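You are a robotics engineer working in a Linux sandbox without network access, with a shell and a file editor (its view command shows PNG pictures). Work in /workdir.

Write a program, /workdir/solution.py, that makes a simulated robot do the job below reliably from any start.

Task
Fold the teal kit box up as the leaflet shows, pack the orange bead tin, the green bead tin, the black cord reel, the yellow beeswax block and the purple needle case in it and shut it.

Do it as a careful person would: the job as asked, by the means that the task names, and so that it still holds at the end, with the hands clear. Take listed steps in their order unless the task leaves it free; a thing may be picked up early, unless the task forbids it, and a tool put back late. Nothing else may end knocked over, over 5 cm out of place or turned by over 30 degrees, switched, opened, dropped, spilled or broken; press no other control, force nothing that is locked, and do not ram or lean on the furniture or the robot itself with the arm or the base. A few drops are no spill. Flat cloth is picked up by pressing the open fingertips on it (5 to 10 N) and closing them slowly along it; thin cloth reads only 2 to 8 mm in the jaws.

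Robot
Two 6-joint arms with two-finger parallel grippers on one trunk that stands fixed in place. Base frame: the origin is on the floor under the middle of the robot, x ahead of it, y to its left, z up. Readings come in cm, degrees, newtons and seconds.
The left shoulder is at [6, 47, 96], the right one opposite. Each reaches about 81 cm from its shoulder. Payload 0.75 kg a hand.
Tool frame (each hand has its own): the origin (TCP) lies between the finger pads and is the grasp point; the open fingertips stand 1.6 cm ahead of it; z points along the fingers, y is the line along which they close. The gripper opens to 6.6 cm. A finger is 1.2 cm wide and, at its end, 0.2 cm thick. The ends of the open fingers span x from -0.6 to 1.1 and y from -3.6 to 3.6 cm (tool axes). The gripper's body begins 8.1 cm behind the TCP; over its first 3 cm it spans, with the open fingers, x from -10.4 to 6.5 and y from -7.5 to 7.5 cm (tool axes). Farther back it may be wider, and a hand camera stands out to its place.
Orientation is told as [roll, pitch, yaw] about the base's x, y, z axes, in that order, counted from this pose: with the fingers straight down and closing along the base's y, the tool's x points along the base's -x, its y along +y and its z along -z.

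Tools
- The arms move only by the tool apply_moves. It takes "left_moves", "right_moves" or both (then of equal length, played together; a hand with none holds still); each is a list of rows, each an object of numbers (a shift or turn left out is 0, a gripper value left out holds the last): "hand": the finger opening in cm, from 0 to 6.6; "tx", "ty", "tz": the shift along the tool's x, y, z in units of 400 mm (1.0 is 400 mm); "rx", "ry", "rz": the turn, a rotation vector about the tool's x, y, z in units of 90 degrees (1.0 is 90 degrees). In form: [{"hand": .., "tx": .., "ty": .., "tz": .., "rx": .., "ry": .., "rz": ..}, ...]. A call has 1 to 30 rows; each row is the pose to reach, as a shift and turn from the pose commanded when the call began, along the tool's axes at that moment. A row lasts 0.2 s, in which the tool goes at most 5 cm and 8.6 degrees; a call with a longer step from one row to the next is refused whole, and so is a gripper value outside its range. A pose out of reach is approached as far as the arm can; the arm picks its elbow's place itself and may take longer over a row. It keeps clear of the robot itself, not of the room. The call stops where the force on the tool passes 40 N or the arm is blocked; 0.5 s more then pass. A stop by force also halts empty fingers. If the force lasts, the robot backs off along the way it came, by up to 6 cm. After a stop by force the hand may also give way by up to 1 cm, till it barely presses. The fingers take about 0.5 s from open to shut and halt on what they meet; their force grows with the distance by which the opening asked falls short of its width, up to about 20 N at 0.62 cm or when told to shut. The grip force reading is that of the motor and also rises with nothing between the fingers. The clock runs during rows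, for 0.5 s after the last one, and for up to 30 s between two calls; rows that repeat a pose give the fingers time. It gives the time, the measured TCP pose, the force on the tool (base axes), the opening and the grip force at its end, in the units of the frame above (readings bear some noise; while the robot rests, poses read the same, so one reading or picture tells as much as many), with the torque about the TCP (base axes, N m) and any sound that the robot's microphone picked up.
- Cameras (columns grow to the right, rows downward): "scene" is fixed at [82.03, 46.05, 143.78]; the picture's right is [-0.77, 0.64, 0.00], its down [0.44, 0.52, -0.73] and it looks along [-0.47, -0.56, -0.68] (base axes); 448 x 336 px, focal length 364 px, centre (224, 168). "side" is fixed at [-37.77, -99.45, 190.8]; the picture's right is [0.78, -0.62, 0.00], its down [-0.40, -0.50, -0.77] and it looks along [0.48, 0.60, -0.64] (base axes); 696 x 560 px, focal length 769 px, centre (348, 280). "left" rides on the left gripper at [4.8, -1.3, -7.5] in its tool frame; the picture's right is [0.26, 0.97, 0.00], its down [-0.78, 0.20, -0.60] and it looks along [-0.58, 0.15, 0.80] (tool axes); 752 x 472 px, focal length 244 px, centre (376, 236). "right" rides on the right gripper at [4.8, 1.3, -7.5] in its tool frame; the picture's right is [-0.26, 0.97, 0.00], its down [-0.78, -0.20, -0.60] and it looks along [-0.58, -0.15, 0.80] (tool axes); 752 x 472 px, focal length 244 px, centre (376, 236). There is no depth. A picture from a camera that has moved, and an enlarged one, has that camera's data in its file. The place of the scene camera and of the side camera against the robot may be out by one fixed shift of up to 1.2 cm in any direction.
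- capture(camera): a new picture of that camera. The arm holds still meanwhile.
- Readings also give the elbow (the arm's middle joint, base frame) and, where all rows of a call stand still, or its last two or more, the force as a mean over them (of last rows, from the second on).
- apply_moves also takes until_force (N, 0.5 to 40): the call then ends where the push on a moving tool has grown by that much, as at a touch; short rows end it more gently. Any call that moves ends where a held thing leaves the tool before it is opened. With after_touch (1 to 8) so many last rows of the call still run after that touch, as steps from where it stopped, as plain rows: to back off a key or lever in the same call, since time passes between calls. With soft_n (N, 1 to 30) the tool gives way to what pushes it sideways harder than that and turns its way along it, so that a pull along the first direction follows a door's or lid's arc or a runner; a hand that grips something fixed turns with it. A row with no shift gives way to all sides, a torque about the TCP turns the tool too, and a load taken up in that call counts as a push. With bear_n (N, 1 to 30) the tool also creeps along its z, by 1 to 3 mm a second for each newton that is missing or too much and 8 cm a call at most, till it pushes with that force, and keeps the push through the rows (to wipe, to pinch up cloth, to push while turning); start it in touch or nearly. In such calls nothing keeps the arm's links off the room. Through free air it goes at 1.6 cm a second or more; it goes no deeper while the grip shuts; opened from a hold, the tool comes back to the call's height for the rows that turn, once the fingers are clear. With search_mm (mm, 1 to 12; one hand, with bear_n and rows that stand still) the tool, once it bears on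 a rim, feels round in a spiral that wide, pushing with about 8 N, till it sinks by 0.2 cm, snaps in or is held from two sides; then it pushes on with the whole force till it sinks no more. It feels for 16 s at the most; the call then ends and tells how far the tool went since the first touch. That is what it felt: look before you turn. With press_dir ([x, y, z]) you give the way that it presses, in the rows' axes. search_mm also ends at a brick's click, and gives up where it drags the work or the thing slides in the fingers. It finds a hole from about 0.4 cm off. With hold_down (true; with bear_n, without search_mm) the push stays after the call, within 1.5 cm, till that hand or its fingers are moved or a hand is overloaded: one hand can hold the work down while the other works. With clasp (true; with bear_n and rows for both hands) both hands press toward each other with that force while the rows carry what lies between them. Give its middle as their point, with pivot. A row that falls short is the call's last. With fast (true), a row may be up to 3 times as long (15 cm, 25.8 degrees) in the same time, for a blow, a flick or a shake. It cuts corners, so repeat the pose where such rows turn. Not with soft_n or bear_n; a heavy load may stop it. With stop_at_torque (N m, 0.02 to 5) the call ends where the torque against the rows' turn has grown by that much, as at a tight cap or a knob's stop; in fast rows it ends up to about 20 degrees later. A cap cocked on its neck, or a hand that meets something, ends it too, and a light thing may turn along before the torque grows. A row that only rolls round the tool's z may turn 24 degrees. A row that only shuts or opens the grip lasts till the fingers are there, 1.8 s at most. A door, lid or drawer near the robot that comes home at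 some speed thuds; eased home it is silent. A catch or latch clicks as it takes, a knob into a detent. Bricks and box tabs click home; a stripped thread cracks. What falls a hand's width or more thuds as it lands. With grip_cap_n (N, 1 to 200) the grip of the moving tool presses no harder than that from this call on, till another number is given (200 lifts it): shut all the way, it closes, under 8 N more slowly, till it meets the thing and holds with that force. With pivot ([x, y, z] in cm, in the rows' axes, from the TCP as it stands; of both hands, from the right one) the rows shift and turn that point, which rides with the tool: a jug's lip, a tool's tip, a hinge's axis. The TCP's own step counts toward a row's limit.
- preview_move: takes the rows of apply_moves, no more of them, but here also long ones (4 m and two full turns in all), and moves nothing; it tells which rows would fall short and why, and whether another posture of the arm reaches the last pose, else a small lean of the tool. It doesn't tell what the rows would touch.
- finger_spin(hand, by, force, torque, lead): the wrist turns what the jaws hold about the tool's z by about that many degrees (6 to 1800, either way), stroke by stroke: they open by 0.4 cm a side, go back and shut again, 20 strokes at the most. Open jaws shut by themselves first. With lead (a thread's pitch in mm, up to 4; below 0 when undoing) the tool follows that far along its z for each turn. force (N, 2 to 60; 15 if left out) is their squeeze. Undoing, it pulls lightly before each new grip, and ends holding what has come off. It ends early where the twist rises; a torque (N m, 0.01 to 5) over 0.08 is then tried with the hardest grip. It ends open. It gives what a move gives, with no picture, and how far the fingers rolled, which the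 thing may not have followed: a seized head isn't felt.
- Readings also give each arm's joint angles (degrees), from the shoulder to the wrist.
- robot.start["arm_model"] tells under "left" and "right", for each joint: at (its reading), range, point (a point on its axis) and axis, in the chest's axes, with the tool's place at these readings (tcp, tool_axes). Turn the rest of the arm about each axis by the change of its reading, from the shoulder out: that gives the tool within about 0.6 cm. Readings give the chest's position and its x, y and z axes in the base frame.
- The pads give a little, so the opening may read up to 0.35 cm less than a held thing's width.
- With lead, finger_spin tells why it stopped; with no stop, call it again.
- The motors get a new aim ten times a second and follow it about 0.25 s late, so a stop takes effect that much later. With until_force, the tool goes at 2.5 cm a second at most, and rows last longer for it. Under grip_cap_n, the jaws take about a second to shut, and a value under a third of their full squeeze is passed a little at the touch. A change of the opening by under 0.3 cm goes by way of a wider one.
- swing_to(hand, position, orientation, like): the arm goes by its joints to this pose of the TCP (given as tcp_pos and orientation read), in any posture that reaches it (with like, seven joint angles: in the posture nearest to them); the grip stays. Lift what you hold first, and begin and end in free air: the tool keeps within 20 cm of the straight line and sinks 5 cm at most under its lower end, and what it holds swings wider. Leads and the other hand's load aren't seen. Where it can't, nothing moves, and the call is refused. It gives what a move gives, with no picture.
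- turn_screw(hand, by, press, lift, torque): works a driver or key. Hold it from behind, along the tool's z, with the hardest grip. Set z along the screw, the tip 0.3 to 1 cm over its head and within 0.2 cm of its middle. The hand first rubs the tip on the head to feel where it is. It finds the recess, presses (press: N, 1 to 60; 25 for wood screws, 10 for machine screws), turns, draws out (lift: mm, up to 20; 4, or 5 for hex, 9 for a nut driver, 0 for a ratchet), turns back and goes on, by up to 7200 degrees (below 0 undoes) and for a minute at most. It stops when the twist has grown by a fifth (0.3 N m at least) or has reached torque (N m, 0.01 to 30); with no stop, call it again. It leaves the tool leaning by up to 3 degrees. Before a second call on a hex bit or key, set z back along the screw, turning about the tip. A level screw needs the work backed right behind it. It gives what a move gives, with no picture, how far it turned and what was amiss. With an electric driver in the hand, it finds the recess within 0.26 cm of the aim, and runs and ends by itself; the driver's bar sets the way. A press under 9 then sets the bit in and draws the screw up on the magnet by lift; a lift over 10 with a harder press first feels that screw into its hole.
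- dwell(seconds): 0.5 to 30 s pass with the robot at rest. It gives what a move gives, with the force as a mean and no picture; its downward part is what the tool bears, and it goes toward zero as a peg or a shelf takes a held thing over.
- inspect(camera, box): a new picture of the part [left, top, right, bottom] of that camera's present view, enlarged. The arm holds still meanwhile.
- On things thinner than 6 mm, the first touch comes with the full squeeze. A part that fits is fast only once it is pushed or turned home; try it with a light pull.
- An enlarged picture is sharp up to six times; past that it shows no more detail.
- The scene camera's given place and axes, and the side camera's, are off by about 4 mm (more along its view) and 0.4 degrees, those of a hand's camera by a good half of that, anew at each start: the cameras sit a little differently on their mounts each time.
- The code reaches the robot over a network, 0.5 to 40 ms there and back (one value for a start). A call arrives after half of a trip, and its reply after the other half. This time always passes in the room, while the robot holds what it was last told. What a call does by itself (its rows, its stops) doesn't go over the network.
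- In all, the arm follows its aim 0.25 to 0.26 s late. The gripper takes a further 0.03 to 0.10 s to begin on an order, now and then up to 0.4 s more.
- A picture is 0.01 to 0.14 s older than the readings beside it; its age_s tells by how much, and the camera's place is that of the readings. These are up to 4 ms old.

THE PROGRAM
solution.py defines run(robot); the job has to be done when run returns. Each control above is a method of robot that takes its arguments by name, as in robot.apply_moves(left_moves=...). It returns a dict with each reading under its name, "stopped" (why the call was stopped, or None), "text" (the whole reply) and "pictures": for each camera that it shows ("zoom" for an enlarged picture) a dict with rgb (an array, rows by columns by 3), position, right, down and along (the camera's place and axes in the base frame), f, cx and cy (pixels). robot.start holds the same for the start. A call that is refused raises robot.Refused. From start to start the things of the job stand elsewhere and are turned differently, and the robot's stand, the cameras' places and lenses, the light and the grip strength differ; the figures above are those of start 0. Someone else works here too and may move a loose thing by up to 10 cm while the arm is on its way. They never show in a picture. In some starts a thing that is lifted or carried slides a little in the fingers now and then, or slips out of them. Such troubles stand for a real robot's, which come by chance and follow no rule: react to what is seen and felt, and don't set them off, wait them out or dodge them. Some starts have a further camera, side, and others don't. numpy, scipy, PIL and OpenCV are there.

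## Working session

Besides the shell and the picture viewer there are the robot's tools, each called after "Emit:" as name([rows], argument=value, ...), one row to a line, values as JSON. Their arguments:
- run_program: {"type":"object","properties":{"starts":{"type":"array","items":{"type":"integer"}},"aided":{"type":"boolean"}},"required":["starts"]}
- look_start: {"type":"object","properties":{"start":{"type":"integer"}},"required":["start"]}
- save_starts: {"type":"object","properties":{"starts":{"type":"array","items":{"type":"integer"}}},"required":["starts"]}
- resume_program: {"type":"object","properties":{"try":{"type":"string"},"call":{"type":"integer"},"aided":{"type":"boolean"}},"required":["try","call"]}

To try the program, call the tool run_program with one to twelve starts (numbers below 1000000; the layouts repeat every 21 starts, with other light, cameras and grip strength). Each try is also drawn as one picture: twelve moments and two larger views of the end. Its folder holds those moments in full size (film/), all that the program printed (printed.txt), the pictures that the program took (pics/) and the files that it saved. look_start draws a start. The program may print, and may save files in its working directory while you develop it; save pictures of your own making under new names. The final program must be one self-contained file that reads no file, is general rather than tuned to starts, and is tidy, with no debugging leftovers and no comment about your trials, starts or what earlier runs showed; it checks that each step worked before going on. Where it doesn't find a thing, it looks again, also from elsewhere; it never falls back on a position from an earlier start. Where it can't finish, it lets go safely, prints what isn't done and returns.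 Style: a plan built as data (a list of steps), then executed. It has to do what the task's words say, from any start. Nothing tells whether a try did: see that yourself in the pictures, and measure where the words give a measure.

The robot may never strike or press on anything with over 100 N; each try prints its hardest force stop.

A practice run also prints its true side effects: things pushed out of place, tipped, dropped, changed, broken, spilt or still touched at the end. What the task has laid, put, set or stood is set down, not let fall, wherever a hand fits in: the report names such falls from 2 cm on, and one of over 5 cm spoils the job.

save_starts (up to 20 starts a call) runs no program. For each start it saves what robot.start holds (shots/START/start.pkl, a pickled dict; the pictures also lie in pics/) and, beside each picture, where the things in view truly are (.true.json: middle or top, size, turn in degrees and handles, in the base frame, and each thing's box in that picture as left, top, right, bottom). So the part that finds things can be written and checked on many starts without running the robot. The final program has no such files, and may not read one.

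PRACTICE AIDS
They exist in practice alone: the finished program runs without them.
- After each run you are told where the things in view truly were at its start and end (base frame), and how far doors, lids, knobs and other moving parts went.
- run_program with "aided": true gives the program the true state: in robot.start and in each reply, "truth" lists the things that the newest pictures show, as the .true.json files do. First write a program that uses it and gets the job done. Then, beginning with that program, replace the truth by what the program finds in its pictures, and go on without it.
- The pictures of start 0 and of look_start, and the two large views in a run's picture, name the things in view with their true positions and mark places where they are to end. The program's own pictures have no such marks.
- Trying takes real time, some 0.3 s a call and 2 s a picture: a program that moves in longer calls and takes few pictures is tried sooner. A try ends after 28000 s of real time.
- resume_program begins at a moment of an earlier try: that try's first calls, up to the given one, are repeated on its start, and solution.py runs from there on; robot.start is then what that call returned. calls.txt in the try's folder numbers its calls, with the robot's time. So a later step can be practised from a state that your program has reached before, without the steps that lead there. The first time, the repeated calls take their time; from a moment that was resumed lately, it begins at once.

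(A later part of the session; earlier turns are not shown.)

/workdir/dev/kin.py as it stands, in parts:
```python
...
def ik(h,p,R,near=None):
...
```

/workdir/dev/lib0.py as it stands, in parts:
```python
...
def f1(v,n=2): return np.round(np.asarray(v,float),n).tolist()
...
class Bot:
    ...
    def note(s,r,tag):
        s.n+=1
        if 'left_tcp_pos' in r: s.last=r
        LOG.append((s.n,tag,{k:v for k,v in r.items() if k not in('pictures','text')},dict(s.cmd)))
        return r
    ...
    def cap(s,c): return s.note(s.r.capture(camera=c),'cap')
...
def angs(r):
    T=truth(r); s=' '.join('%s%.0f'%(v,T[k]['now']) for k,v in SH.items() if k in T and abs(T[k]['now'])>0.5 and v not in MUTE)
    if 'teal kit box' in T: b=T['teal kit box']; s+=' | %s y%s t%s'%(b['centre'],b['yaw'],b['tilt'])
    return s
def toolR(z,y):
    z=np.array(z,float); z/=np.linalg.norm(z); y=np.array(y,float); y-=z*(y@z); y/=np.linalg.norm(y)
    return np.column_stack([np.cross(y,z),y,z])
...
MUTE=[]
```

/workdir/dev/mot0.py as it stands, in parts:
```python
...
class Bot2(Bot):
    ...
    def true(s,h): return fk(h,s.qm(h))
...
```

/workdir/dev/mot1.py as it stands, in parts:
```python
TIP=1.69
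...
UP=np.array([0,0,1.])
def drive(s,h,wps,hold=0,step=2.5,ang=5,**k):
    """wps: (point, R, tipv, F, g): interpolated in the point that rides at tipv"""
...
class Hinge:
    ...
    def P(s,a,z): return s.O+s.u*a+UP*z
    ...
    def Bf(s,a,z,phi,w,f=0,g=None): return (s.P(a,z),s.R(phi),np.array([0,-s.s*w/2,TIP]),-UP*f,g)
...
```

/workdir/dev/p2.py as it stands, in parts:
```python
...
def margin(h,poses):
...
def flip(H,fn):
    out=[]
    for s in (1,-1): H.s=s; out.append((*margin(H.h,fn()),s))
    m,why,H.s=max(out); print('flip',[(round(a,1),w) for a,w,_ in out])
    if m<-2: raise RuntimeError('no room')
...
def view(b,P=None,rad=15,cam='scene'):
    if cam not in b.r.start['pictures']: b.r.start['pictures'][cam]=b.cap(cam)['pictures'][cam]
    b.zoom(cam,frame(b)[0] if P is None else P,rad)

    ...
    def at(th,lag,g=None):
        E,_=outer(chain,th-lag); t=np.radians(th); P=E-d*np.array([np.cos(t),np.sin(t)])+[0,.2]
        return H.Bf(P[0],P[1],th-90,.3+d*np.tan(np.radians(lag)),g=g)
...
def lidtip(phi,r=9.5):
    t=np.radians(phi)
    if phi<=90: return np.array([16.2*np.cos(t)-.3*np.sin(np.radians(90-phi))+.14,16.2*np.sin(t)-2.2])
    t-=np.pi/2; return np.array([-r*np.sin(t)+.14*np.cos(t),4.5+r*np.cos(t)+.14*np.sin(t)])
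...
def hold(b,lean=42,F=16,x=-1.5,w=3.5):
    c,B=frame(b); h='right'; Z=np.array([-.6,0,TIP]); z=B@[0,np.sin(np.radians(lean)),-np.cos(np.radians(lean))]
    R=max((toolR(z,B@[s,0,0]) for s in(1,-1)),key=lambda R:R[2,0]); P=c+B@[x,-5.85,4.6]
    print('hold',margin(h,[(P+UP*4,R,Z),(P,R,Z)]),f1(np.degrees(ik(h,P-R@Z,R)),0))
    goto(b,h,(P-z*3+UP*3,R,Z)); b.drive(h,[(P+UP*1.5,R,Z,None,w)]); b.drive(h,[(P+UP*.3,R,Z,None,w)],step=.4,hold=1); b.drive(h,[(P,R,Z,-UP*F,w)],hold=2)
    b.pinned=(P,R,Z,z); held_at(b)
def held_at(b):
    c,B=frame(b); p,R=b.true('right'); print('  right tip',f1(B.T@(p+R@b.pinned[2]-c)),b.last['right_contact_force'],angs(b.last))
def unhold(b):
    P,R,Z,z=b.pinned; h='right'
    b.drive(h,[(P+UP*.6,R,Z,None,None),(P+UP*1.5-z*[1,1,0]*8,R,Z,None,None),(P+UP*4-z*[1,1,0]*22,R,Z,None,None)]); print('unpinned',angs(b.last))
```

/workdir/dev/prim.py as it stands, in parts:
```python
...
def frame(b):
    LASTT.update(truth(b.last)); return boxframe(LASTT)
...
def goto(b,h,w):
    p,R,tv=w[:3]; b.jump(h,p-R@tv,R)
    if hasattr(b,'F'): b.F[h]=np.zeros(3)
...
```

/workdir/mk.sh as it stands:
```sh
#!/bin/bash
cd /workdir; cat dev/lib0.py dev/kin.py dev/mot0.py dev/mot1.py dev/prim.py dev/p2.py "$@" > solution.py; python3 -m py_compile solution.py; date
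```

Emit:
resume_program(try="050_start9", call=620, aided=true)

```text
start 9: the program crashed; ended at 1164 s after 7 calls; force stops 0; side effects: kit box roll is still touched; picture: runs/053_start9/film.png
truly, at the start (base frame, cm): teal kit box middle [37.9, 7.4, 74.1], turned -82.0 degrees; orange bead tin middle [39.0, -19.6, 75.0], turned 92.0 degrees; teal kit box inside top [38.1, 7.4, 74.3], turned -82.0 degrees; green bead tin middle [28.4, -14.0, 75.0], turned 93.0 degrees; black cord reel middle [47.0, -20.6, 75.1], turned -157.0 degrees; yellow beeswax block middle [52.5, -11.2, 74.9], turned -32.0 degrees; purple needle case middle [38.1, -11.8, 74.8], turned -72.0 degrees; teal kit box front wall middle [29.4, 6.2, 74.1], turned to -0.0 degrees (shut 90.0, open 0.0); teal kit box wall top middle [27.0, 5.8, 74.1], turned to -0.0 degrees (shut 90.0, open 0.0); teal kit box right side middle [39.4, -3.4, 74.1], turned to 0.0 degrees (shut 90.0, open 0.0); teal kit box inner wall middle [24.5, 5.5, 74.1], turned to 0.0 degrees (shut 90.0, open 0.0); teal kit box right front ear middle [30.7, -4.5, 74.1], turned to -0.0 degrees (shut 90.0, open 0.0); teal kit box back wall middle [46.4, 8.5, 74.1], turned to -0.0 degrees (shut 90.0, open 0.0); teal kit box left side middle [36.4, 18.1, 74.1], turned to 0.0 degrees (shut 90.0, open 0.0); teal kit box left front ear middle [27.7, 16.8, 74.1], turned to -0.0 degrees (shut 90.0, open 0.0); teal kit box right back ear middle [47.8, -2.2, 74.1], turned to 0.0 degrees (shut 90.0, open 0.0)
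truly, at the end (base frame, cm): teal kit box middle [41.3, 9.5, 74.1], turned 17.0 degrees; orange bead tin middle [39.0, -19.6, 75.0], turned 92.0 degrees; teal kit box inside top [41.3, 9.6, 74.3], turned 17.0 degrees; green bead tin middle [28.4, -14.0, 75.0], turned 93.0 degrees; black cord reel middle [47.0, -20.6, 75.1], turned -157.0 degrees; yellow beeswax block middle [52.5, -11.2, 74.9], turned -32.0 degrees; purple needle case middle [37.1, -14.1, 74.8], turned -39.0 degrees; teal kit box wall top middle [43.1, 3.6, 78.4], turned to 91.5 degrees (shut 90.0, open 0.0); teal kit box front wall middle [43.2, 3.3, 76.3], turned to 89.5 degrees (shut 90.0, open 0.0); teal kit box inner wall middle [43.0, 4.0, 76.3], turned to 87.6 degrees (shut 90.0, open 0.0); teal kit box left front ear middle [37.4, 1.9, 76.3], turned to 89.6 degrees (shut 90.0, open 0.0); teal kit box left side middle [33.0, 6.9, 76.3], turned to 89.2 degrees (shut 90.0, open 0.0); teal kit box right side middle [49.6, 12.0, 76.3], turned to 89.2 degrees (shut 90.0, open 0.0); teal kit box left back ear middle [33.5, 13.6, 76.3], turned to 84.4 degrees (shut 90.0, open 0.0); teal kit box right back ear middle [45.4, 17.3, 76.3], turned to 85.1 degrees (shut 90.0, open 0.0); teal kit box back wall middle [38.8, 17.7, 74.2], turned to 0.0 degrees (shut 90.0, open 0.0)
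truly, parts that move: teal kit box front wall turns from 90 (shut) to 0 (open) degrees: -0 at the start, -0 to 89.5 on the way, 89.5 at the end; teal kit box wall top turns from 90 (shut) to 0 (open) degrees: -0 at the start, -0 to 91.5 on the way, 91.5 at the end; teal kit box right side turns from 90 (shut) to 0 (open) degrees: 0 at the start, 0 to 89.2 on the way, 89.2 at the end; teal kit box inner wall turns from 90 (shut) to 0 (open) degrees: 0 at the start, 0 to 97.8 on the way, 87.6 at the end; teal kit box right front ear turns from 90 (shut) to 0 (open) degrees: -0 at the start, -0 to -0 on the way, -0 at the end; teal kit box back wall turns from 90 (shut) to 0 (open) degrees: -0 at the start, -0 to 0.2 on the way, 0 at the end; teal kit box left side turns from 90 (shut) to 0 (open) degrees: 0 at the start, 0 to 89.2 on the way, 89.2 at the end; teal kit box left front ear turns from 90 (shut) to 0 (open) degrees: -0 at the start, -0 to 89.9 on the way, 89.6 at the end
hold (np.float64(2.67213602035858), 'joint') [43.0, 54.0, 64.0, 49.0, 53.0, 88.0]
  right tip [-1.53, -5.8, 4.18] [-5.4, -4.5, 23.6] LB84 RB85 | [41.3, 9.5, 74.1] y17.0 t0
flip [(-99, 'reach'), (-99, 'reach')]
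Traceback (most recent call last):
  File "solution.py", line 345, in run
    try: main(b,'left')
         ~~~~^^^^^^^^^^
  File "solution.py", line 580, in main
    flip(H,lambda:[flap(0,9),flap(0,2),flap(45,2),flap(90,2)])
    ~~~~^^^^^^^^^^^^^^^^^^^^^^^^^^^^^^^^^^^^^^^^^^^^^^^^^^^^^^
  File "solution.py", line 245, in flip
    if m<-2: raise RuntimeError('no room')
             ^^^^^^^^^^^^^^^^^^^^^^^^^^^^^
RuntimeError: no room
```

```bash
cd /workdir && cat > dev/e36.py <<'EOF'
MUTE[:]='LS RS LF RF FW WT IW'.split()
def main(b,h):
    hold(b); c,B=frame(b); H=Hinge(b,h,c+B@[0,6.4,0],B@[0,1,0]); Z=np.array([0,0,TIP]); FL=102
    def flap(phi,r,g=None,F=0):
        t=np.radians(phi); d=np.radians(min(138,phi+FL)); P=16.15*np.array([np.cos(t),np.sin(t)])+r*np.array([np.cos(d),np.sin(d)])+[0,.14]
        return (H.P(*P),H.R(min(48,phi+FL-90)),Z,(H.u*np.cos(t)+UP*np.sin(t))*F,g)
    def push(phi,r=9,F=0,dx=0,dz=0):
        t=np.radians(phi); lean=np.interp(phi,[90,150],[12,22]); z=B@[0,-np.sin(np.radians(lean)),-np.cos(np.radians(lean))]
        R=max((toolR(z,B@[s,0,0]) for s in(1,-1)),key=lambda R:R[2,0])
        x,zz=lidtip(phi,r) if phi>90 else (16.25*np.cos(t)-.1,16.2*np.sin(t)-2.7)
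        return (H.P(x+dx,zz+dz)+B@[1.5,0,0],R,np.array([.6,0,TIP]),-UP*F,3.5)
    def st(tag): b.cap('side'); p,R=b.true(h); print(tag,f1(B.T@(p+R@[.6,0,TIP]-c)),f1(B.T@b.last[h+'_contact_force'],0),angs(b.last),*[l for l in b.last['text'].split('\n') if 'sound' in l or 'hear' in l])
    flip(H,lambda:[flap(0,9),flap(0,2),flap(45,2)]+[H.Bf(*lidtip(p),0,6) for p in(20,60,90)])
    goto(b,h,flap(0,9)); b.drive(h,[flap(0,7,3),flap(0,1.8)],hold=1); b.drive(h,[flap(0,1.8,0)],hold=2); H.st('grip')
    b.drive(h,[flap(p,1.8,F=2) for p in range(0,51,5)],hold=1); st('lifted')
    b.drive(h,[flap(p,1.8) for p in range(45,19,-5)]+[flap(20,1.8,4),flap(20,1.8),flap(20,7)]); st('let go')
    x,z=lidtip(22); b.drive(h,[H.Bf(x+2,z+9,0,6,g=6),H.Bf(x+2,z-.5,0,6)])
    for p0,p1 in((20,50),(50,90),(90,110)):
        b.drive(h,[H.Bf(*lidtip(p),0,6) for p in range(p0,p1+1,4)],hold=1); st('%d'%p1)
    held_at(b); b.drive(h,[H.Bf(*lidtip(p),0,6) for p in range(110,45,-4)]+[H.Bf(*(lidtip(46)+[3,2]),0,6),H.Bf(*(lidtip(46)+[3,8]),0,6)]); st('back')
    goto(b,h,push(48,dx=3,dz=6)); b.drive(h,[push(46,dx=2)]); b.cap(h)
    for p0,p1 in((46,70),(70,90),(90,130),(130,150)):
        b.drive(h,[push(p) for p in range(p0,p1+1,4)],hold=1); st(p1)
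    held_at(b); b.cap(h); view(b,rad=15); unhold(b)
    for p in (156,162,168,174,180):
        b.drive(h,[push(p-3,F=2),push(p,F=3)],hold=1); st(p)
        if p==162: b.cap(h); view(b,rad=12)
    b.drive(h,[push(180,F=12)],hold=2); st('press'); view(b,rad=12)
    b.drive(h,[push(180),push(180,dz=10)],hold=1); st('up'); view(b,rad=12)
    b.note(b.r.dwell(seconds=10),'dwell'); st('later')
EOF
./mk.sh dev/e36.py
```

```text
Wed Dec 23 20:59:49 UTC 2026
```

Emit:
resume_program(try="050_start9", call=620, aided=true)

```text
start 9: the program ran to its end; ended at 1225 s after 58 calls; force stops 0; side effects: none; picture: runs/054_start9/film.png
truly, at the start (base frame, cm): teal kit box middle [37.9, 7.4, 74.1], turned -82.0 degrees; orange bead tin middle [39.0, -19.6, 75.0], turned 92.0 degrees; teal kit box inside top [38.1, 7.4, 74.3], turned -82.0 degrees; green bead tin middle [28.4, -14.0, 75.0], turned 93.0 degrees; black cord reel middle [47.0, -20.6, 75.1], turned -157.0 degrees; yellow beeswax block middle [52.5, -11.2, 74.9], turned -32.0 degrees; purple needle case middle [38.1, -11.8, 74.8], turned -72.0 degrees; teal kit box front wall middle [29.4, 6.2, 74.1], turned to -0.0 degrees (shut 90.0, open 0.0); teal kit box wall top middle [27.0, 5.8, 74.1], turned to -0.0 degrees (shut 90.0, open 0.0); teal kit box right side middle [39.4, -3.4, 74.1], turned to 0.0 degrees (shut 90.0, open 0.0); teal kit box inner wall middle [24.5, 5.5, 74.1], turned to 0.0 degrees (shut 90.0, open 0.0); teal kit box right front ear middle [30.7, -4.5, 74.1], turned to -0.0 degrees (shut 90.0, open 0.0); teal kit box back wall middle [46.4, 8.5, 74.1], turned to -0.0 degrees (shut 90.0, open 0.0); teal kit box left side middle [36.4, 18.1, 74.1], turned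 to 0.0 degrees (shut 90.0, open 0.0); teal kit box left front ear middle [27.7, 16.8, 74.1], turned to -0.0 degrees (shut 90.0, open 0.0); teal kit box right back ear middle [47.8, -2.2, 74.1], turned to 0.0 degrees (shut 90.0, open 0.0)
truly, at the end (base frame, cm): teal kit box middle [41.2, 9.2, 74.2], turned 17.0 degrees; orange bead tin middle [39.0, -19.6, 75.0], turned 92.0 degrees; teal kit box inside top [41.2, 9.4, 74.3], turned 17.0 degrees; green bead tin middle [28.4, -14.0, 75.0], turned 93.0 degrees; black cord reel middle [47.0, -20.6, 75.1], turned -157.0 degrees; yellow beeswax block middle [52.5, -11.2, 74.9], turned -32.0 degrees; purple needle case middle [37.1, -14.1, 74.8], turned -39.0 degrees; teal kit box wall top middle [43.0, 3.4, 78.4], turned to 95.2 degrees (shut 90.0, open 0.0); teal kit box inner wall middle [42.9, 3.7, 76.3], turned to 83.8 degrees (shut 90.0, open 0.0); teal kit box front wall middle [43.1, 3.1, 76.3], turned to 89.3 degrees (shut 90.0, open 0.0); teal kit box right side middle [49.5, 11.7, 76.3], turned to 89.8 degrees (shut 90.0, open 0.0); teal kit box right back ear middle [45.4, 17.0, 76.3], turned to 85.1 degrees (shut 90.0, open 0.0); teal kit box left side middle [33.0, 6.7, 76.3], turned to 89.8 degrees (shut 90.0, open 0.0); teal kit box left back ear middle [33.5, 13.5, 76.3], turned to 84.4 degrees (shut 90.0, open 0.0); teal kit box back wall middle [38.8, 17.4, 74.6], turned to 11.1 degrees (shut 90.0, open 0.0); teal kit box right lid wing middle [44.0, 27.2, 77.7], turned to 102.3 degrees (shut 90.0, open 0.0)
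truly, parts that move: teal kit box front wall turns from 90 (shut) to 0 (open) degrees: -0 at the start, -0 to 90 on the way, 89.3 at the end; teal kit box wall top turns from 90 (shut) to 0 (open) degrees: -0 at the start, -0 to 95.2 on the way, 95.2 at the end; teal kit box right side turns from 90 (shut) to 0 (open) degrees: 0 at the start, 0 to 89.8 on the way, 89.8 at the end; teal kit box inner wall turns from 90 (shut) to 0 (open) degrees: 0 at the start, 0 to 97.8 on the way, 83.8 at the end; teal kit box right front ear turns from 90 (shut) to 0 (open) degrees: -0 at the start, -0 to -0 on the way, -0 at the end; teal kit box back wall turns from 90 (shut) to 0 (open) degrees: -0 at the start, -0 to 11.3 on the way, 11.1 at the end; teal kit box left side turns from 90 (shut) to 0 (open) degrees: 0 at the start, 0 to 89.8 on the way, 89.8 at the end; teal kit box left front ear turns from 90 (shut) to 0 (open) degrees: -0 at the start, -0 to 90.1 on the way, 90.1 at the end
hold (np.float64(2.67213602035858), 'joint') [43.0, 54.0, 64.0, 49.0, 53.0, 88.0]
  right tip [-1.53, -5.8, 4.18] [-5.4, -4.5, 23.6] LB84 RB85 | [41.3, 9.5, 74.1] y17.0 t0
flip [(np.float64(3.0), 'mat'), (np.float64(3.0), 'joint')]
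10 grip A [15.67, 1.64] B [15.85, 1.68] F [-2.0, 2.0] w 0.18 32.8 LW88 RW102 FL101 | [41.3, 9.5, 74.2] y17.0 t0
lifted [-0.62, 15.51, 14.51] [-4.0, 8.0, -0.0] LID12 LW88 RW102 FL84 | [41.4, 9.5, 74.6] y17.0 t5
let go [-0.51, 17.89, 11.7] [-0.0, -0.0, -5.0] LW88 RW102 FL101 | [41.4, 9.5, 74.2] y17.0 t1
50 [-0.56, 14.16, 9.94] [-1.0, 3.0, -2.0] BW11 LW88 RW102 FL103 | [41.4, 9.5, 74.1] y17.0 t0
90 [-0.56, 3.56, 13.94] [-3.0, 7.0, 1.0] LB84 RB85 BW11 | [41.4, 9.5, 74.1] y17.0 t0
110 [-0.58, 0.33, 13.5] [-4.0, 11.0, 0.0] LB84 RB85 BW11 | [41.4, 9.5, 74.1] y17.0 t0
  right tip [-1.62, -5.71, 4.13] [-1.0, -1.9, 22.6] LB84 RB85 BW11 | [41.4, 9.5, 74.1] y17.0 t0
back [-0.6, 17.63, 17.53] [0.0, -0.0, -4.0] LB84 RB85 BW11 FL103 | [41.4, 9.5, 74.1] y17.0 t0
70 [1.52, 11.88, 12.34] [-5.0, 5.0, 0.0] LB84 RW102 FL103 | [41.4, 9.5, 74.1] y17.0 t0
90 [1.53, 6.39, 13.37] [-4.0, 7.0, -0.0] LB84 RB85 BW11 | [41.4, 9.5, 74.1] y17.0 t0
130 [1.45, 0.77, 11.43] [-3.0, 7.0, 1.0] LB84 RB85 BW11 | [41.4, 9.5, 74.1] y17.0 t0
150 [1.47, -1.23, 8.95] [-3.0, 7.0, 1.0] LB84 RB85 BW11 | [41.4, 9.5, 74.1] y17.0 t0
  right tip [-1.62, -5.69, 4.12] [1.1, 0.0, 23.2] LB84 RB85 BW11 | [41.4, 9.5, 74.1] y17.0 t0
unpinned LB84 RB85 BW11 | [41.2, 9.2, 74.2] y17.0 t0
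156 [1.29, -1.38, 7.43] [0.0, 1.0, 2.0] LB84 RB85 BW11 | [41.2, 9.2, 74.2] y17.0 t0
162 [1.03, -1.38, 6.24] [-3.0, 6.0, 2.0] LB84 RB85 BW11 | [41.2, 9.2, 74.2] y17.0 t0
168 [1.15, -1.57, 5.4] [-3.0, 6.0, 1.0] LB84 RB85 BW11 | [41.2, 9.2, 74.2] y17.0 t0
174 [1.11, -1.76, 4.4] [-3.0, 5.0, 2.0] LB84 RB85 BW11 | [41.2, 9.2, 74.2] y17.0 t0
180 [1.08, -1.9, 3.57] [-2.0, 5.0, 3.0] LB84 RB85 BW11 | [41.2, 9.2, 74.2] y17.0 t0
press [0.71, -1.26, 1.87] [0.0, 1.0, 2.0] LB84 RB85 BW11 | [41.2, 9.2, 74.2] y17.0 t0
up [1.36, -2.65, 14.79] [0.0, 0.0, -4.0] LB84 RB85 BW11 RW102 | [41.2, 9.2, 74.2] y17.0 t0
later [1.42, -2.74, 15.11] [3.0, -3.0, -4.0] LB84 RB85 BW11 RW102 | [41.2, 9.2, 74.2] y17.0 t0
```

```bash
cd /workdir && python3 - <<'EOF'
s=open('dev/e36.py').read()
s=s.replace("x,z=lidtip(22); b.drive(h,[H.Bf(x+2,z+9,0,6,g=6),H.Bf(x+2,z-.5,0,6)])","x,z=lidtip(11); b.drive(h,[H.Bf(x+3,z+12,0,6,g=6),H.Bf(x+2,z,0,6)])")
s=s.replace("((20,50),(50,90),(90,110))","((10,50),(50,90),(90,110))")
open('dev/e36.py','w').write(s)
EOF
./mk.sh dev/e36.py
```

```text
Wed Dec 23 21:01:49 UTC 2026
```

Emit:
resume_program(try="050_start9", call=620, aided=true)

```text
start 9: the program ran to its end; ended at 1226 s after 58 calls; force stops 0; side effects: none; picture: runs/055_start9/film.png
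truly, at the start (base frame, cm): teal kit box middle [37.9, 7.4, 74.1], turned -82.0 degrees; orange bead tin middle [39.0, -19.6, 75.0], turned 92.0 degrees; teal kit box inside top [38.1, 7.4, 74.3], turned -82.0 degrees; green bead tin middle [28.4, -14.0, 75.0], turned 93.0 degrees; black cord reel middle [47.0, -20.6, 75.1], turned -157.0 degrees; yellow beeswax block middle [52.5, -11.2, 74.9], turned -32.0 degrees; purple needle case middle [38.1, -11.8, 74.8], turned -72.0 degrees; teal kit box front wall middle [29.4, 6.2, 74.1], turned to -0.0 degrees (shut 90.0, open 0.0); teal kit box wall top middle [27.0, 5.8, 74.1], turned to -0.0 degrees (shut 90.0, open 0.0); teal kit box right side middle [39.4, -3.4, 74.1], turned to 0.0 degrees (shut 90.0, open 0.0); teal kit box inner wall middle [24.5, 5.5, 74.1], turned to 0.0 degrees (shut 90.0, open 0.0); teal kit box right front ear middle [30.7, -4.5, 74.1], turned to -0.0 degrees (shut 90.0, open 0.0); teal kit box back wall middle [46.4, 8.5, 74.1], turned to -0.0 degrees (shut 90.0, open 0.0); teal kit box left side middle [36.4, 18.1, 74.1], turned to 0.0 degrees (shut 90.0, open 0.0); teal kit box left front ear middle [27.7, 16.8, 74.1], turned to -0.0 degrees (shut 90.0, open 0.0); teal kit box right back ear middle [47.8, -2.2, 74.1], turned to 0.0 degrees (shut 90.0, open 0.0)
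truly, at the end (base frame, cm): teal kit box middle [41.5, 9.1, 74.2], turned 15.0 degrees; orange bead tin middle [39.0, -19.6, 75.0], turned 92.0 degrees; teal kit box inside top [41.4, 9.3, 74.3], turned 15.0 degrees; green bead tin middle [28.4, -14.0, 75.0], turned 93.0 degrees; black cord reel middle [47.0, -20.6, 75.1], turned -157.0 degrees; yellow beeswax block middle [52.5, -11.2, 74.9], turned -32.0 degrees; purple needle case middle [37.1, -14.1, 74.8], turned -39.0 degrees; teal kit box wall top middle [43.1, 3.2, 78.4], turned to 95.2 degrees (shut 90.0, open 0.0); teal kit box inner wall middle [43.0, 3.6, 76.3], turned to 83.8 degrees (shut 90.0, open 0.0); teal kit box front wall middle [43.2, 2.9, 76.3], turned to 89.3 degrees (shut 90.0, open 0.0); teal kit box right side middle [49.8, 11.4, 76.3], turned to 89.8 degrees (shut 90.0, open 0.0); teal kit box right back ear middle [45.9, 16.8, 76.3], turned to 85.1 degrees (shut 90.0, open 0.0); teal kit box left side middle [33.1, 6.8, 76.3], turned to 89.8 degrees (shut 90.0, open 0.0); teal kit box left back ear middle [33.8, 13.6, 76.3], turned to 84.4 degrees (shut 90.0, open 0.0); teal kit box back wall middle [39.3, 17.3, 74.5], turned to 10.2 degrees (shut 90.0, open 0.0); teal kit box right lid wing middle [45.3, 25.1, 80.0], turned to 102.3 degrees (shut 90.0, open 0.0)
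truly, parts that move: teal kit box front wall turns from 90 (shut) to 0 (open) degrees: -0 at the start, -0 to 90 on the way, 89.3 at the end; teal kit box wall top turns from 90 (shut) to 0 (open) degrees: -0 at the start, -0 to 95.2 on the way, 95.2 at the end; teal kit box right side turns from 90 (shut) to 0 (open) degrees: 0 at the start, 0 to 89.8 on the way, 89.8 at the end; teal kit box inner wall turns from 90 (shut) to 0 (open) degrees: 0 at the start, 0 to 97.8 on the way, 83.8 at the end; teal kit box right front ear turns from 90 (shut) to 0 (open) degrees: -0 at the start, -0 to -0 on the way, -0 at the end; teal kit box back wall turns from 90 (shut) to 0 (open) degrees: -0 at the start, -0 to 10.3 on the way, 10.2 at the end; teal kit box left side turns from 90 (shut) to 0 (open) degrees: 0 at the start, 0 to 89.8 on the way, 89.8 at the end; teal kit box left front ear turns from 90 (shut) to 0 (open) degrees: -0 at the start, -0 to 90.1 on the way, 90.1 at the end
hold (np.float64(2.67213602035858), 'joint') [43.0, 54.0, 64.0, 49.0, 53.0, 88.0]
  right tip [-1.53, -5.8, 4.18] [-5.4, -4.5, 23.6] LB84 RB85 | [41.3, 9.5, 74.1] y17.0 t0
flip [(np.float64(3.0), 'mat'), (np.float64(3.0), 'joint')]
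10 grip A [15.67, 1.64] B [15.85, 1.68] F [-2.0, 2.0] w 0.18 32.8 LW88 RW102 FL101 | [41.3, 9.5, 74.2] y17.0 t0
lifted [-0.62, 15.51, 14.51] [-4.0, 8.0, -0.0] LID12 LW88 RW102 FL84 | [41.4, 9.5, 74.6] y17.0 t5
let go [-0.48, 17.87, 11.69] [-0.0, -0.0, -5.0] LW88 RW102 FL101 | [41.4, 9.5, 74.2] y17.0 t1
50 [0.06, 14.56, 10.46] [-4.0, 11.0, 6.0] LID34 LW88 RW102 FL101 | [41.6, 9.3, 74.1] y15.0 t0
90 [-0.61, 3.57, 13.99] [-4.0, 10.0, -0.0] LB84 RB85 BW8 LID26 | [41.6, 9.3, 74.1] y15.0 t0
110 [-0.53, 0.31, 13.48] [-4.0, 10.0, 1.0] LB84 RB85 BW8 LID26 | [41.6, 9.3, 74.1] y15.0 t0
  right tip [-1.56, -5.64, 4.13] [-0.3, -2.0, 23.5] LB84 RB85 BW8 LID26 | [41.6, 9.3, 74.1] y15.0 t0
back [-0.66, 17.5, 17.56] [0.0, -1.0, -5.0] LB84 RB85 LID25 FL100 | [41.6, 9.3, 74.1] y15.0 t0
70 [1.47, 11.91, 12.4] [-4.0, 6.0, 0.0] LID30 LW88 RW102 FL103 | [41.6, 9.3, 74.1] y15.0 t0
90 [1.54, 6.36, 13.36] [-3.0, 6.0, -1.0] RB85 LID30 RW102 FL103 | [41.6, 9.3, 74.1] y15.0 t0
130 [1.49, 0.76, 11.36] [-3.0, 7.0, 1.0] LB84 RB85 BW10 LID30 | [41.6, 9.3, 74.1] y15.0 t0
150 [1.49, -1.28, 8.99] [-4.0, 7.0, 1.0] LB84 RB85 BW10 LID30 | [41.6, 9.3, 74.1] y15.0 t0
  right tip [-1.58, -5.62, 4.11] [1.4, -0.3, 23.6] LB84 RB85 BW10 LID30 | [41.6, 9.3, 74.1] y15.0 t0
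unpinned LB84 RB85 BW10 LID29 | [41.5, 9.1, 74.2] y15.0 t0
156 [1.29, -1.25, 7.34] [1.0, 1.0, 2.0] LB84 RB85 BW10 LID29 | [41.5, 9.1, 74.2] y15.0 t0
162 [1.09, -1.29, 6.21] [-3.0, 7.0, 1.0] LB84 RB85 BW10 LID29 | [41.5, 9.1, 74.2] y15.0 t0
168 [1.12, -1.56, 5.35] [-4.0, 6.0, 2.0] LB84 RB85 BW10 LID29 | [41.5, 9.1, 74.2] y15.0 t0
174 [1.13, -1.8, 4.47] [-2.0, 5.0, 3.0] LB84 RB85 BW10 LID29 | [41.5, 9.1, 74.2] y15.0 t0
180 [1.1, -1.9, 3.58] [-3.0, 4.0, 3.0] LB84 RB85 BW10 LID29 | [41.5, 9.1, 74.2] y15.0 t0
press [0.73, -1.21, 1.82] [-0.0, 2.0, 1.0] LB84 RB85 BW10 LID29 | [41.5, 9.1, 74.2] y15.0 t0
up [1.34, -2.7, 14.88] [3.0, -4.0, -3.0] LB84 RB85 BW10 RW102 | [41.5, 9.1, 74.2] y15.0 t0
later [1.4, -2.79, 15.23] [3.0, -3.0, -2.0] LB84 RB85 BW10 RW102 | [41.5, 9.1, 74.2] y15.0 t0
```

```bash
cd /workdir && cat >> dev/p2.py <<'EOF'
def hold(b,lean=42,F=16,at=(-1.5,-5.85,4.6),w=3.5):
    c,B=frame(b); h='right'; Z=np.array([-.6,0,TIP]); z=B@[0,np.sin(np.radians(lean)),-np.cos(np.radians(lean))]
    R=max((toolR(z,B@[s,0,0]) for s in(1,-1)),key=lambda R:R[2,0]); P=c+B@at
    print('hold',margin(h,[(P+UP*4,R,Z),(P,R,Z)]),f1(np.degrees(ik(h,P-R@Z,R)),0))
    goto(b,h,(P-z*3+UP*(7.6-at[2]),R,Z)); b.drive(h,[(P+UP*1.5,R,Z,None,w)]); b.drive(h,[(P+UP*.3,R,Z,None,w)],step=.4,hold=1); b.drive(h,[(P,R,Z,-UP*F,w)],hold=2)
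    b.pinned=(P,R,Z,z); held_at(b)
def unhold(b):
    P,R,Z,z=b.pinned; h='right'; up=UP*(78.6-P[2])
    b.drive(h,[(P+UP*.6,R,Z,None,None),(P+UP*.6+up-z*[1,1,0]*up[2],R,Z,None,None),(P+UP*1.5+up-z*[1,1,0]*8,R,Z,None,None),(P+UP*4+up-z*[1,1,0]*22,R,Z,None,None)]); print('unpinned',angs(b.last))
EOF
cat > dev/e37.py <<'EOF'
MUTE[:]='LS RS LF RF FW WT IW'.split()
def main(b,h):
    hold(b,30,12,(0,0,.28)); c,B=frame(b); H=Hinge(b,h,c+B@[0,6.4,0],B@[0,1,0]); Z=np.array([0,0,TIP]); FL=102
    def flap(phi,r,g=None,F=0):
        t=np.radians(phi); tl=np.interp(phi,[0,30,60,90],[12,35,35,22]); d=np.radians(90+tl); P=16.15*np.array([np.cos(t),np.sin(t)])+r*np.array([np.cos(d),np.sin(d)])+[0,.14]
        return (H.P(*P),H.R(tl),Z,(H.u*np.cos(t)+UP*np.sin(t))*F,g)
    def push(phi,r=9,F=0,dx=0,dz=0):
        t=np.radians(phi); lean=np.interp(phi,[90,150],[12,22]); z=B@[0,-np.sin(np.radians(lean)),-np.cos(np.radians(lean))]
        R=max((toolR(z,B@[s,0,0]) for s in(1,-1)),key=lambda R:R[2,0])
        x,zz=lidtip(phi,r) if phi>90 else (16.25*np.cos(t)-.1,16.2*np.sin(t)-2.7)
        return (H.P(x+dx,zz+dz)+B@[1.5,0,0],R,np.array([.6,0,TIP]),-UP*F,3.5)
    def st(tag): b.cap('side'); p,R=b.true(h); print(tag,f1(B.T@(p+R@[.6,0,TIP]-c)),f1(B.T@b.last[h+'_contact_force'],0),angs(b.last),*[l for l in b.last['text'].split('\n') if 'sound' in l or 'hear' in l])
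    flip(H,lambda:[flap(0,9),flap(0,2),flap(45,2),flap(90,2)])
    goto(b,h,flap(0,9)); b.drive(h,[flap(0,7,3),flap(0,1.8)],hold=1); b.drive(h,[flap(0,1.8,0)],hold=2); H.st('grip')
    b.drive(h,[flap(p,1.8,F=1) for p in range(0,51,5)],hold=1); st('lifted'); b.drive(h,[flap(p,1.8,F=1) for p in range(55,76,5)],hold=1); st('75')
    b.drive(h,[flap(p,1.8,F=1) for p in range(80,93,4)],hold=1); st('92'); held_at(b); view(b,rad=22)
    b.drive(h,[flap(p,1.8) for p in range(85,44,-5)]+[flap(45,1.8,6),flap(45,1.8),flap(45,1.8),flap(45,7)]); st('let go')
    unhold(b); hold(b)
    goto(b,h,push(46,dx=3,dz=6)); b.drive(h,[push(42,dx=2)]); b.cap(h)
    for p0,p1 in((42,70),(70,90),(90,130),(130,150)):
        b.drive(h,[push(p) for p in range(p0,p1+1,4)],hold=1); st(p1)
    held_at(b); b.cap(h); view(b,rad=15); unhold(b)
    for p in (156,162,168,174,180):
        b.drive(h,[push(p-3,F=2),push(p,F=3)],hold=1); st(p)
        if p==162: b.cap(h); view(b,rad=12)
    b.drive(h,[push(180,F=12)],hold=2); st('press'); view(b,rad=12)
    b.drive(h,[push(180),push(180,dz=10)],hold=1); st('up'); view(b,rad=12)
    b.note(b.r.dwell(seconds=10),'dwell'); st('later')
EOF
./mk.sh dev/e37.py
```

```text
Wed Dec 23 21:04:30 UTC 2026
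```

Emit:
resume_program(try="050_start9", call=620, aided=true)

```text
start 9: the program ran to its end; ended at 1226 s after 59 calls; force stops 1, the hardest at 40 N; side effects: none; picture: runs/056_start9/film.png
truly, at the start (base frame, cm): teal kit box middle [37.9, 7.4, 74.1], turned -82.0 degrees; orange bead tin middle [39.0, -19.6, 75.0], turned 92.0 degrees; teal kit box inside top [38.1, 7.4, 74.3], turned -82.0 degrees; green bead tin middle [28.4, -14.0, 75.0], turned 93.0 degrees; black cord reel middle [47.0, -20.6, 75.1], turned -157.0 degrees; yellow beeswax block middle [52.5, -11.2, 74.9], turned -32.0 degrees; purple needle case middle [38.1, -11.8, 74.8], turned -72.0 degrees; teal kit box front wall middle [29.4, 6.2, 74.1], turned to -0.0 degrees (shut 90.0, open 0.0); teal kit box wall top middle [27.0, 5.8, 74.1], turned to -0.0 degrees (shut 90.0, open 0.0); teal kit box right side middle [39.4, -3.4, 74.1], turned to 0.0 degrees (shut 90.0, open 0.0); teal kit box inner wall middle [24.5, 5.5, 74.1], turned to 0.0 degrees (shut 90.0, open 0.0); teal kit box right front ear middle [30.7, -4.5, 74.1], turned to -0.0 degrees (shut 90.0, open 0.0); teal kit box back wall middle [46.4, 8.5, 74.1], turned to -0.0 degrees (shut 90.0, open 0.0); teal kit box left side middle [36.4, 18.1, 74.1], turned to 0.0 degrees (shut 90.0, open 0.0); teal kit box left front ear middle [27.7, 16.8, 74.1], turned to -0.0 degrees (shut 90.0, open 0.0); teal kit box right back ear middle [47.8, -2.2, 74.1], turned to 0.0 degrees (shut 90.0, open 0.0)
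truly, at the end (base frame, cm): teal kit box middle [44.8, -5.3, 75.0], turned 12.0 degrees; orange bead tin middle [39.0, -19.6, 75.0], turned 92.0 degrees; teal kit box inside top [44.8, -5.1, 75.1], turned 12.0 degrees; green bead tin middle [28.4, -14.0, 75.0], turned 93.0 degrees; black cord reel middle [47.0, -20.6, 75.1], turned -157.0 degrees; yellow beeswax block middle [53.2, -12.5, 74.9], turned -33.0 degrees; purple needle case middle [36.9, -14.5, 74.8], turned -40.0 degrees; teal kit box lid flap middle [41.6, 9.5, 86.7], turned to 85.3 degrees (shut 90.0, open 0.0); teal kit box wall top middle [46.0, -10.7, 80.0], turned to 94.4 degrees (shut 90.0, open 0.0); teal kit box front wall middle [46.1, -11.2, 77.9], turned to 89.4 degrees (shut 90.0, open 0.0); teal kit box inner wall middle [45.9, -10.6, 77.8], turned to 84.6 degrees (shut 90.0, open 0.0); teal kit box lid middle [41.9, 7.9, 80.7], turned to 39.5 degrees (shut 90.0, open 0.0); teal kit box right lid wing middle [49.9, 8.4, 81.7], turned to 102.5 degrees (shut 90.0, open 0.0); teal kit box left lid wing middle [34.1, 4.9, 81.7], turned to 87.9 degrees (shut 90.0, open 0.0); teal kit box right side middle [53.2, -3.2, 77.1], turned to 90.1 degrees (shut 90.0, open 0.0); teal kit box left side middle [36.3, -6.8, 77.1], turned to 89.7 degrees (shut 90.0, open 0.0)
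truly, parts that move: teal kit box front wall turns from 90 (shut) to 0 (open) degrees: -0 at the start, -0 to 90.6 on the way, 89.4 at the end; teal kit box wall top turns from 90 (shut) to 0 (open) degrees: -0 at the start, -0 to 94.5 on the way, 94.4 at the end; teal kit box right side turns from 90 (shut) to 0 (open) degrees: 0 at the start, 0 to 90.1 on the way, 90.1 at the end; teal kit box inner wall turns from 90 (shut) to 0 (open) degrees: 0 at the start, 0 to 97.8 on the way, 84.6 at the end; teal kit box right front ear turns from 90 (shut) to 0 (open) degrees: -0 at the start, -0 to -0 on the way, -0 at the end; teal kit box back wall turns from 90 (shut) to 0 (open) degrees: -0 at the start, -0 to 67.8 on the way, 24.2 at the end; teal kit box left side turns from 90 (shut) to 0 (open) degrees: 0 at the start, 0 to 89.8 on the way, 89.7 at the end; teal kit box left front ear turns from 90 (shut) to 0 (open) degrees: -0 at the start, -0 to 90.3 on the way, 90.3 at the end
0.72, -1.04, 0.25] [11.1, 13.3, -0.4] LB84 RB85 | [41.3, 9.5, 74.1] y17.0 t0
flip [(np.float64(2.9), 'reach'), (np.float64(2.9), 'reach')]
10 grip A [15.78, 1.71] B [15.96, 1.75] F [-2.0, 1.0] w 0.18 33.3 LB84 RW102 FL102 | [41.2, 9.6, 74.1] y17.0 t0
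lifted [0.68, 16.01, 13.92] [-5.0, 9.0, -0.0] LB84 BW39 LID13 FL72 | [41.3, 9.7, 74.3] y17.0 t1
75 [0.77, 9.99, 17.4] [-4.0, 11.0, -0.0] LB86 BW56 LID10 FL49 | [42.0, 8.0, 74.7] y17.0 t5
92 [0.74, 5.33, 18.06] [-3.0, 8.0, -1.0] LB87 RB88 BW68 LID8 FL33 | [42.7, 5.8, 74.6] y17.0 t3
  right tip [-1.11, 3.03, 0.88] [-7.1, -11.9, 2.5] LB87 RB88 BW68 LID8 FL33 | [42.7, 5.8, 74.6] y17.0 t3
let go [0.58, 13.85, 17.2] [-3.0, 9.0, -1.0] LB84 RB85 BW26 FL80 | [41.8, 8.3, 74.1] y17.0 t0
unpinned LW88 RW102 FL80 | [41.8, 8.3, 74.1] y17.0 t0
hold (np.float64(2.852540098910412), 'joint') [42.0, 53.0, 66.0, 49.0, 53.0, 87.0]
  right tip [-1.72, -5.67, 4.19] [-1.6, -0.3, 24.9] LB84 FL80 | [41.8, 8.3, 74.1] y17.0 t0
70 [2.5, 12.29, 12.81] [-0.0, 8.0, 5.0] LID54 LW88 RW102 FL84 | [42.2, 7.9, 74.1] y14.0 t0
90 [2.14, 6.38, 13.73] [-1.0, 7.0, 3.0] LB84 LID72 LW88 RW102 FL84 | [42.2, 7.9, 74.1] y14.0 t0
130 [3.48, 1.62, 13.26] [-5.0, 22.0, 21.0] LB102 LID79 LW88 RW102 FL84 | [43.4, 7.0, 74.1] y6.0 t0
STOPPED stopped in row 7 (left hand): the force on the tool passed its limit at 40 N (the readings are from after the stop); the commanded pose is now the measured one
150 [4.98, -0.88, 13.38] [1.0, -1.0, 3.0] LB114 LID77 LW88 RW102 FL84 | [44.7, 5.2, 74.1] y-6.0 t0
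  right tip [-1.92, -3.99, 3.68] [-1.1, -0.8, -0.2] LB114 LID77 LW88 RW102 FL84 | [44.7, 5.2, 74.1] y-6.0 t0
unpinned LB114 BW42 LID77 LW89 RW102 FL84 | [44.7, 5.2, 74.1] y-6.0 t0
156 [1.39, -1.89, 8.64] [-0.0, -1.0, 3.0] LB85 BW36 LID48 LW88 RW103 FL83 | [43.9, -3.1, 74.1] y7.0 t0
162 [1.43, -1.82, 7.48] [-3.0, 5.0, 2.0] LB85 BW35 LID49 LW88 RW103 FL83 | [44.0, -3.4, 74.1] y7.0 t0
168 [1.5, -2.01, 6.5] [-1.0, 3.0, 2.0] LB84 BW35 LID47 LW88 RW103 FL83 | [44.1, -3.7, 74.2] y9.0 t0
174 [1.44, -2.17, 5.66] [-3.0, 5.0, 3.0] LB84 BW34 LID46 LW88 RW103 FL83 | [44.2, -4.0, 74.1] y10.0 t0
180 [1.54, -2.33, 4.83] [-2.0, 4.0, 3.0] LB84 BW33 LID47 LW88 RW103 FL84 | [44.2, -4.2, 74.1] y11.0 t0
press [1.22, -1.85, 3.17] [1.0, -0.0, 5.0] LB84 BW24 LID66 LW88 RW103 FL99 | [44.2, -4.2, 75.3] y11.0 t10
up [1.58, -2.79, 15.77] [0.0, 0.0, -4.0] LID40 LW88 RW102 FL85 | [44.8, -5.3, 75.0] y12.0 t7
later [1.61, -2.93, 16.14] [2.0, -2.0, -2.0] LID40 LW88 RW102 FL85 | [44.8, -5.3, 75.0] y12.0 t7
```

```bash
cd /workdir && head -8 runs/056_start9/printed.txt; sed -n '/^62[0-9]\|^63[0-9]/p' runs/056_start9/calls.txt | cut -c1-200; ls runs/056_start9/pics | head -40
```

```text
hold (np.float64(-2.0169911279863797), 'joint') [51.0, 77.0, 20.0, 27.0, 68.0, 117.0]
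  right tip [-0.72, -1.04, 0.25] [11.1, 13.3, -0.4] LB84 RB85 | [41.3, 9.5, 74.1] y17.0 t0
flip [(np.float64(2.9), 'reach'), (np.float64(2.9), 'reach')]
10 grip A [15.78, 1.71] B [15.96, 1.75] F [-2.0, 1.0] w 0.18 33.3 LB84 RW102 FL102 | [41.2, 9.6, 74.1] y17.0 t0
lifted [0.68, 16.01, 13.92] [-5.0, 9.0, -0.0] LB84 BW39 LID13 FL72 | [41.3, 9.7, 74.3] y17.0 t1
75 [0.77, 9.99, 17.4] [-4.0, 11.0, -0.0] LB86 BW56 LID10 FL49 | [42.0, 8.0, 74.7] y17.0 t5
92 [0.74, 5.33, 18.06] [-3.0, 8.0, -1.0] LB87 RB88 BW68 LID8 FL33 | [42.7, 5.8, 74.6] y17.0 t3
  right tip [-1.11, 3.03, 0.88] [-7.1, -11.9, 2.5] LB87 RB88 BW68 LID8 FL33 | [42.7, 5.8, 74.6] y17.0 t3
620 1156.7 s swing_to
621 1156.7 s capture
622 1156.8 s capture
623 1156.8 s capture
624 1160.0 s swing_to
625 1161.3 s apply_moves
626 1162.9 s apply_moves
627 1163.6 s apply_moves
628 1166.4 s swing_to
629 1167.9 s apply_moves
630 1169.7 s apply_moves
631 1172.6 s apply_moves
632 1172.7 s capture
633 1174.4 s apply_moves
634 1174.5 s capture
635 1176.0 s apply_moves
636 1176.0 s capture
637 1176.1 s capture
638 1176.1 s inspect
639 1180.2 s apply_moves
703_side.json
703_side.png
704_scene.json
704_scene.png
705_left.json
705_left.png
714_side.json
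714_side.png
716_side.json
716_side.png
718_side.json
718_side.png
719_scene.json
719_scene.png
720_zoom.json
720_zoom.png
722_side.json
722_side.png
730_left.json
730_left.png
732_side.json
732_side.png
734_side.json
734_side.png
736_side.json
736_side.png
738_side.json
738_side.png
739_left.json
739_left.png
740_zoom.json
740_zoom.png
743_side.json
743_side.png
745_side.json
745_side.png
746_left.json
746_left.png
747_zoom.json
747_zoom.png
```

```bash
cd /workdir && cat > dev/e38.py <<'EOF'
MUTE[:]='LS RS LF RF FW WT IW'.split()
def main(b,h):
    hold(b); c,B=frame(b); H=Hinge(b,h,c+B@[0,6.4,0],B@[0,1,0]); Z=np.array([0,0,TIP]); FL=102
    def flap(phi,r,g=None,F=0):
        t=np.radians(phi); d=np.radians(min(138,phi+FL)); P=16.15*np.array([np.cos(t),np.sin(t)])+r*np.array([np.cos(d),np.sin(d)])+[0,.14]
        return (H.P(*P),H.R(min(48,phi+FL-90)),Z,(H.u*np.cos(t)+UP*np.sin(t))*F,g)
    def push(phi,r=9,F=0,dx=0,dz=0):
        t=np.radians(phi); lean=np.interp(phi,[90,150],[14,22]); z=B@[0,-np.sin(np.radians(lean)),-np.cos(np.radians(lean))]
        R=max((toolR(z,B@[s,0,0]) for s in(1,-1)),key=lambda R:R[2,0])
        x,zz=lidtip(phi,r) if phi>90 else (16.25*np.cos(t)+.1,16.2*np.sin(t)-np.interp(phi,[15,75],[4.2,2.2]))
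        return (H.P(x+dx,max(.6,zz)+dz)+B@[0,0,0],R,np.array([.6,0,TIP]),-UP*F,3.5)
    def st(tag): b.cap('side'); p,R=b.true(h); print(tag,f1(B.T@(p+R@[.6,0,TIP]-c),1),f1(B.T@b.last[h+'_contact_force'],0),angs(b.last),*[l for l in b.last['text'].split('\n') if 'sound' in l or 'hear' in l])
    flip(H,lambda:[flap(0,9),flap(0,2),flap(45,2),flap(62,2)])
    goto(b,h,flap(0,9)); b.drive(h,[flap(0,7,3),flap(0,1.8)],hold=1); b.drive(h,[flap(0,1.8,0)],hold=2); H.st('grip')
    b.drive(h,[flap(p,1.8,F=1) for p in range(0,66,5)],hold=1); st('lifted'); b.note(b.r.dwell(seconds=8),'dwell')
    b.drive(h,[flap(p,1.8) for p in range(60,34,-5)]+[flap(35,1.8,5),flap(35,1.8),flap(35,1.8),flap(35,7)]); st('let go'); b.cap(h); print(angs(b.last))
    goto(b,h,push(18,dx=3,dz=14)); b.drive(h,[push(18,dx=2)]); b.cap(h)
    for p0,p1 in((18,42),(42,70),(70,90),(90,130),(130,150)):
        b.drive(h,[push(p) for p in range(p0,p1+1,4)],hold=1); st(p1)
    held_at(b); b.cap(h); view(b,rad=15); unhold(b)
    for p in (156,162,168,174,180):
        b.drive(h,[push(p-3,F=2),push(p,F=3)],hold=1); st(p)
        if p==162: b.cap(h); view(b,rad=12)
    b.drive(h,[push(180,F=12)],hold=2); st('press'); view(b,rad=12)
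    b.drive(h,[push(180),push(180,dz=10)],hold=1); st('up'); view(b,rad=12)
    b.note(b.r.dwell(seconds=10),'dwell'); st('later')
EOF
./mk.sh dev/e38.py
```

```text
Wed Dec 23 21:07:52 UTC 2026
```

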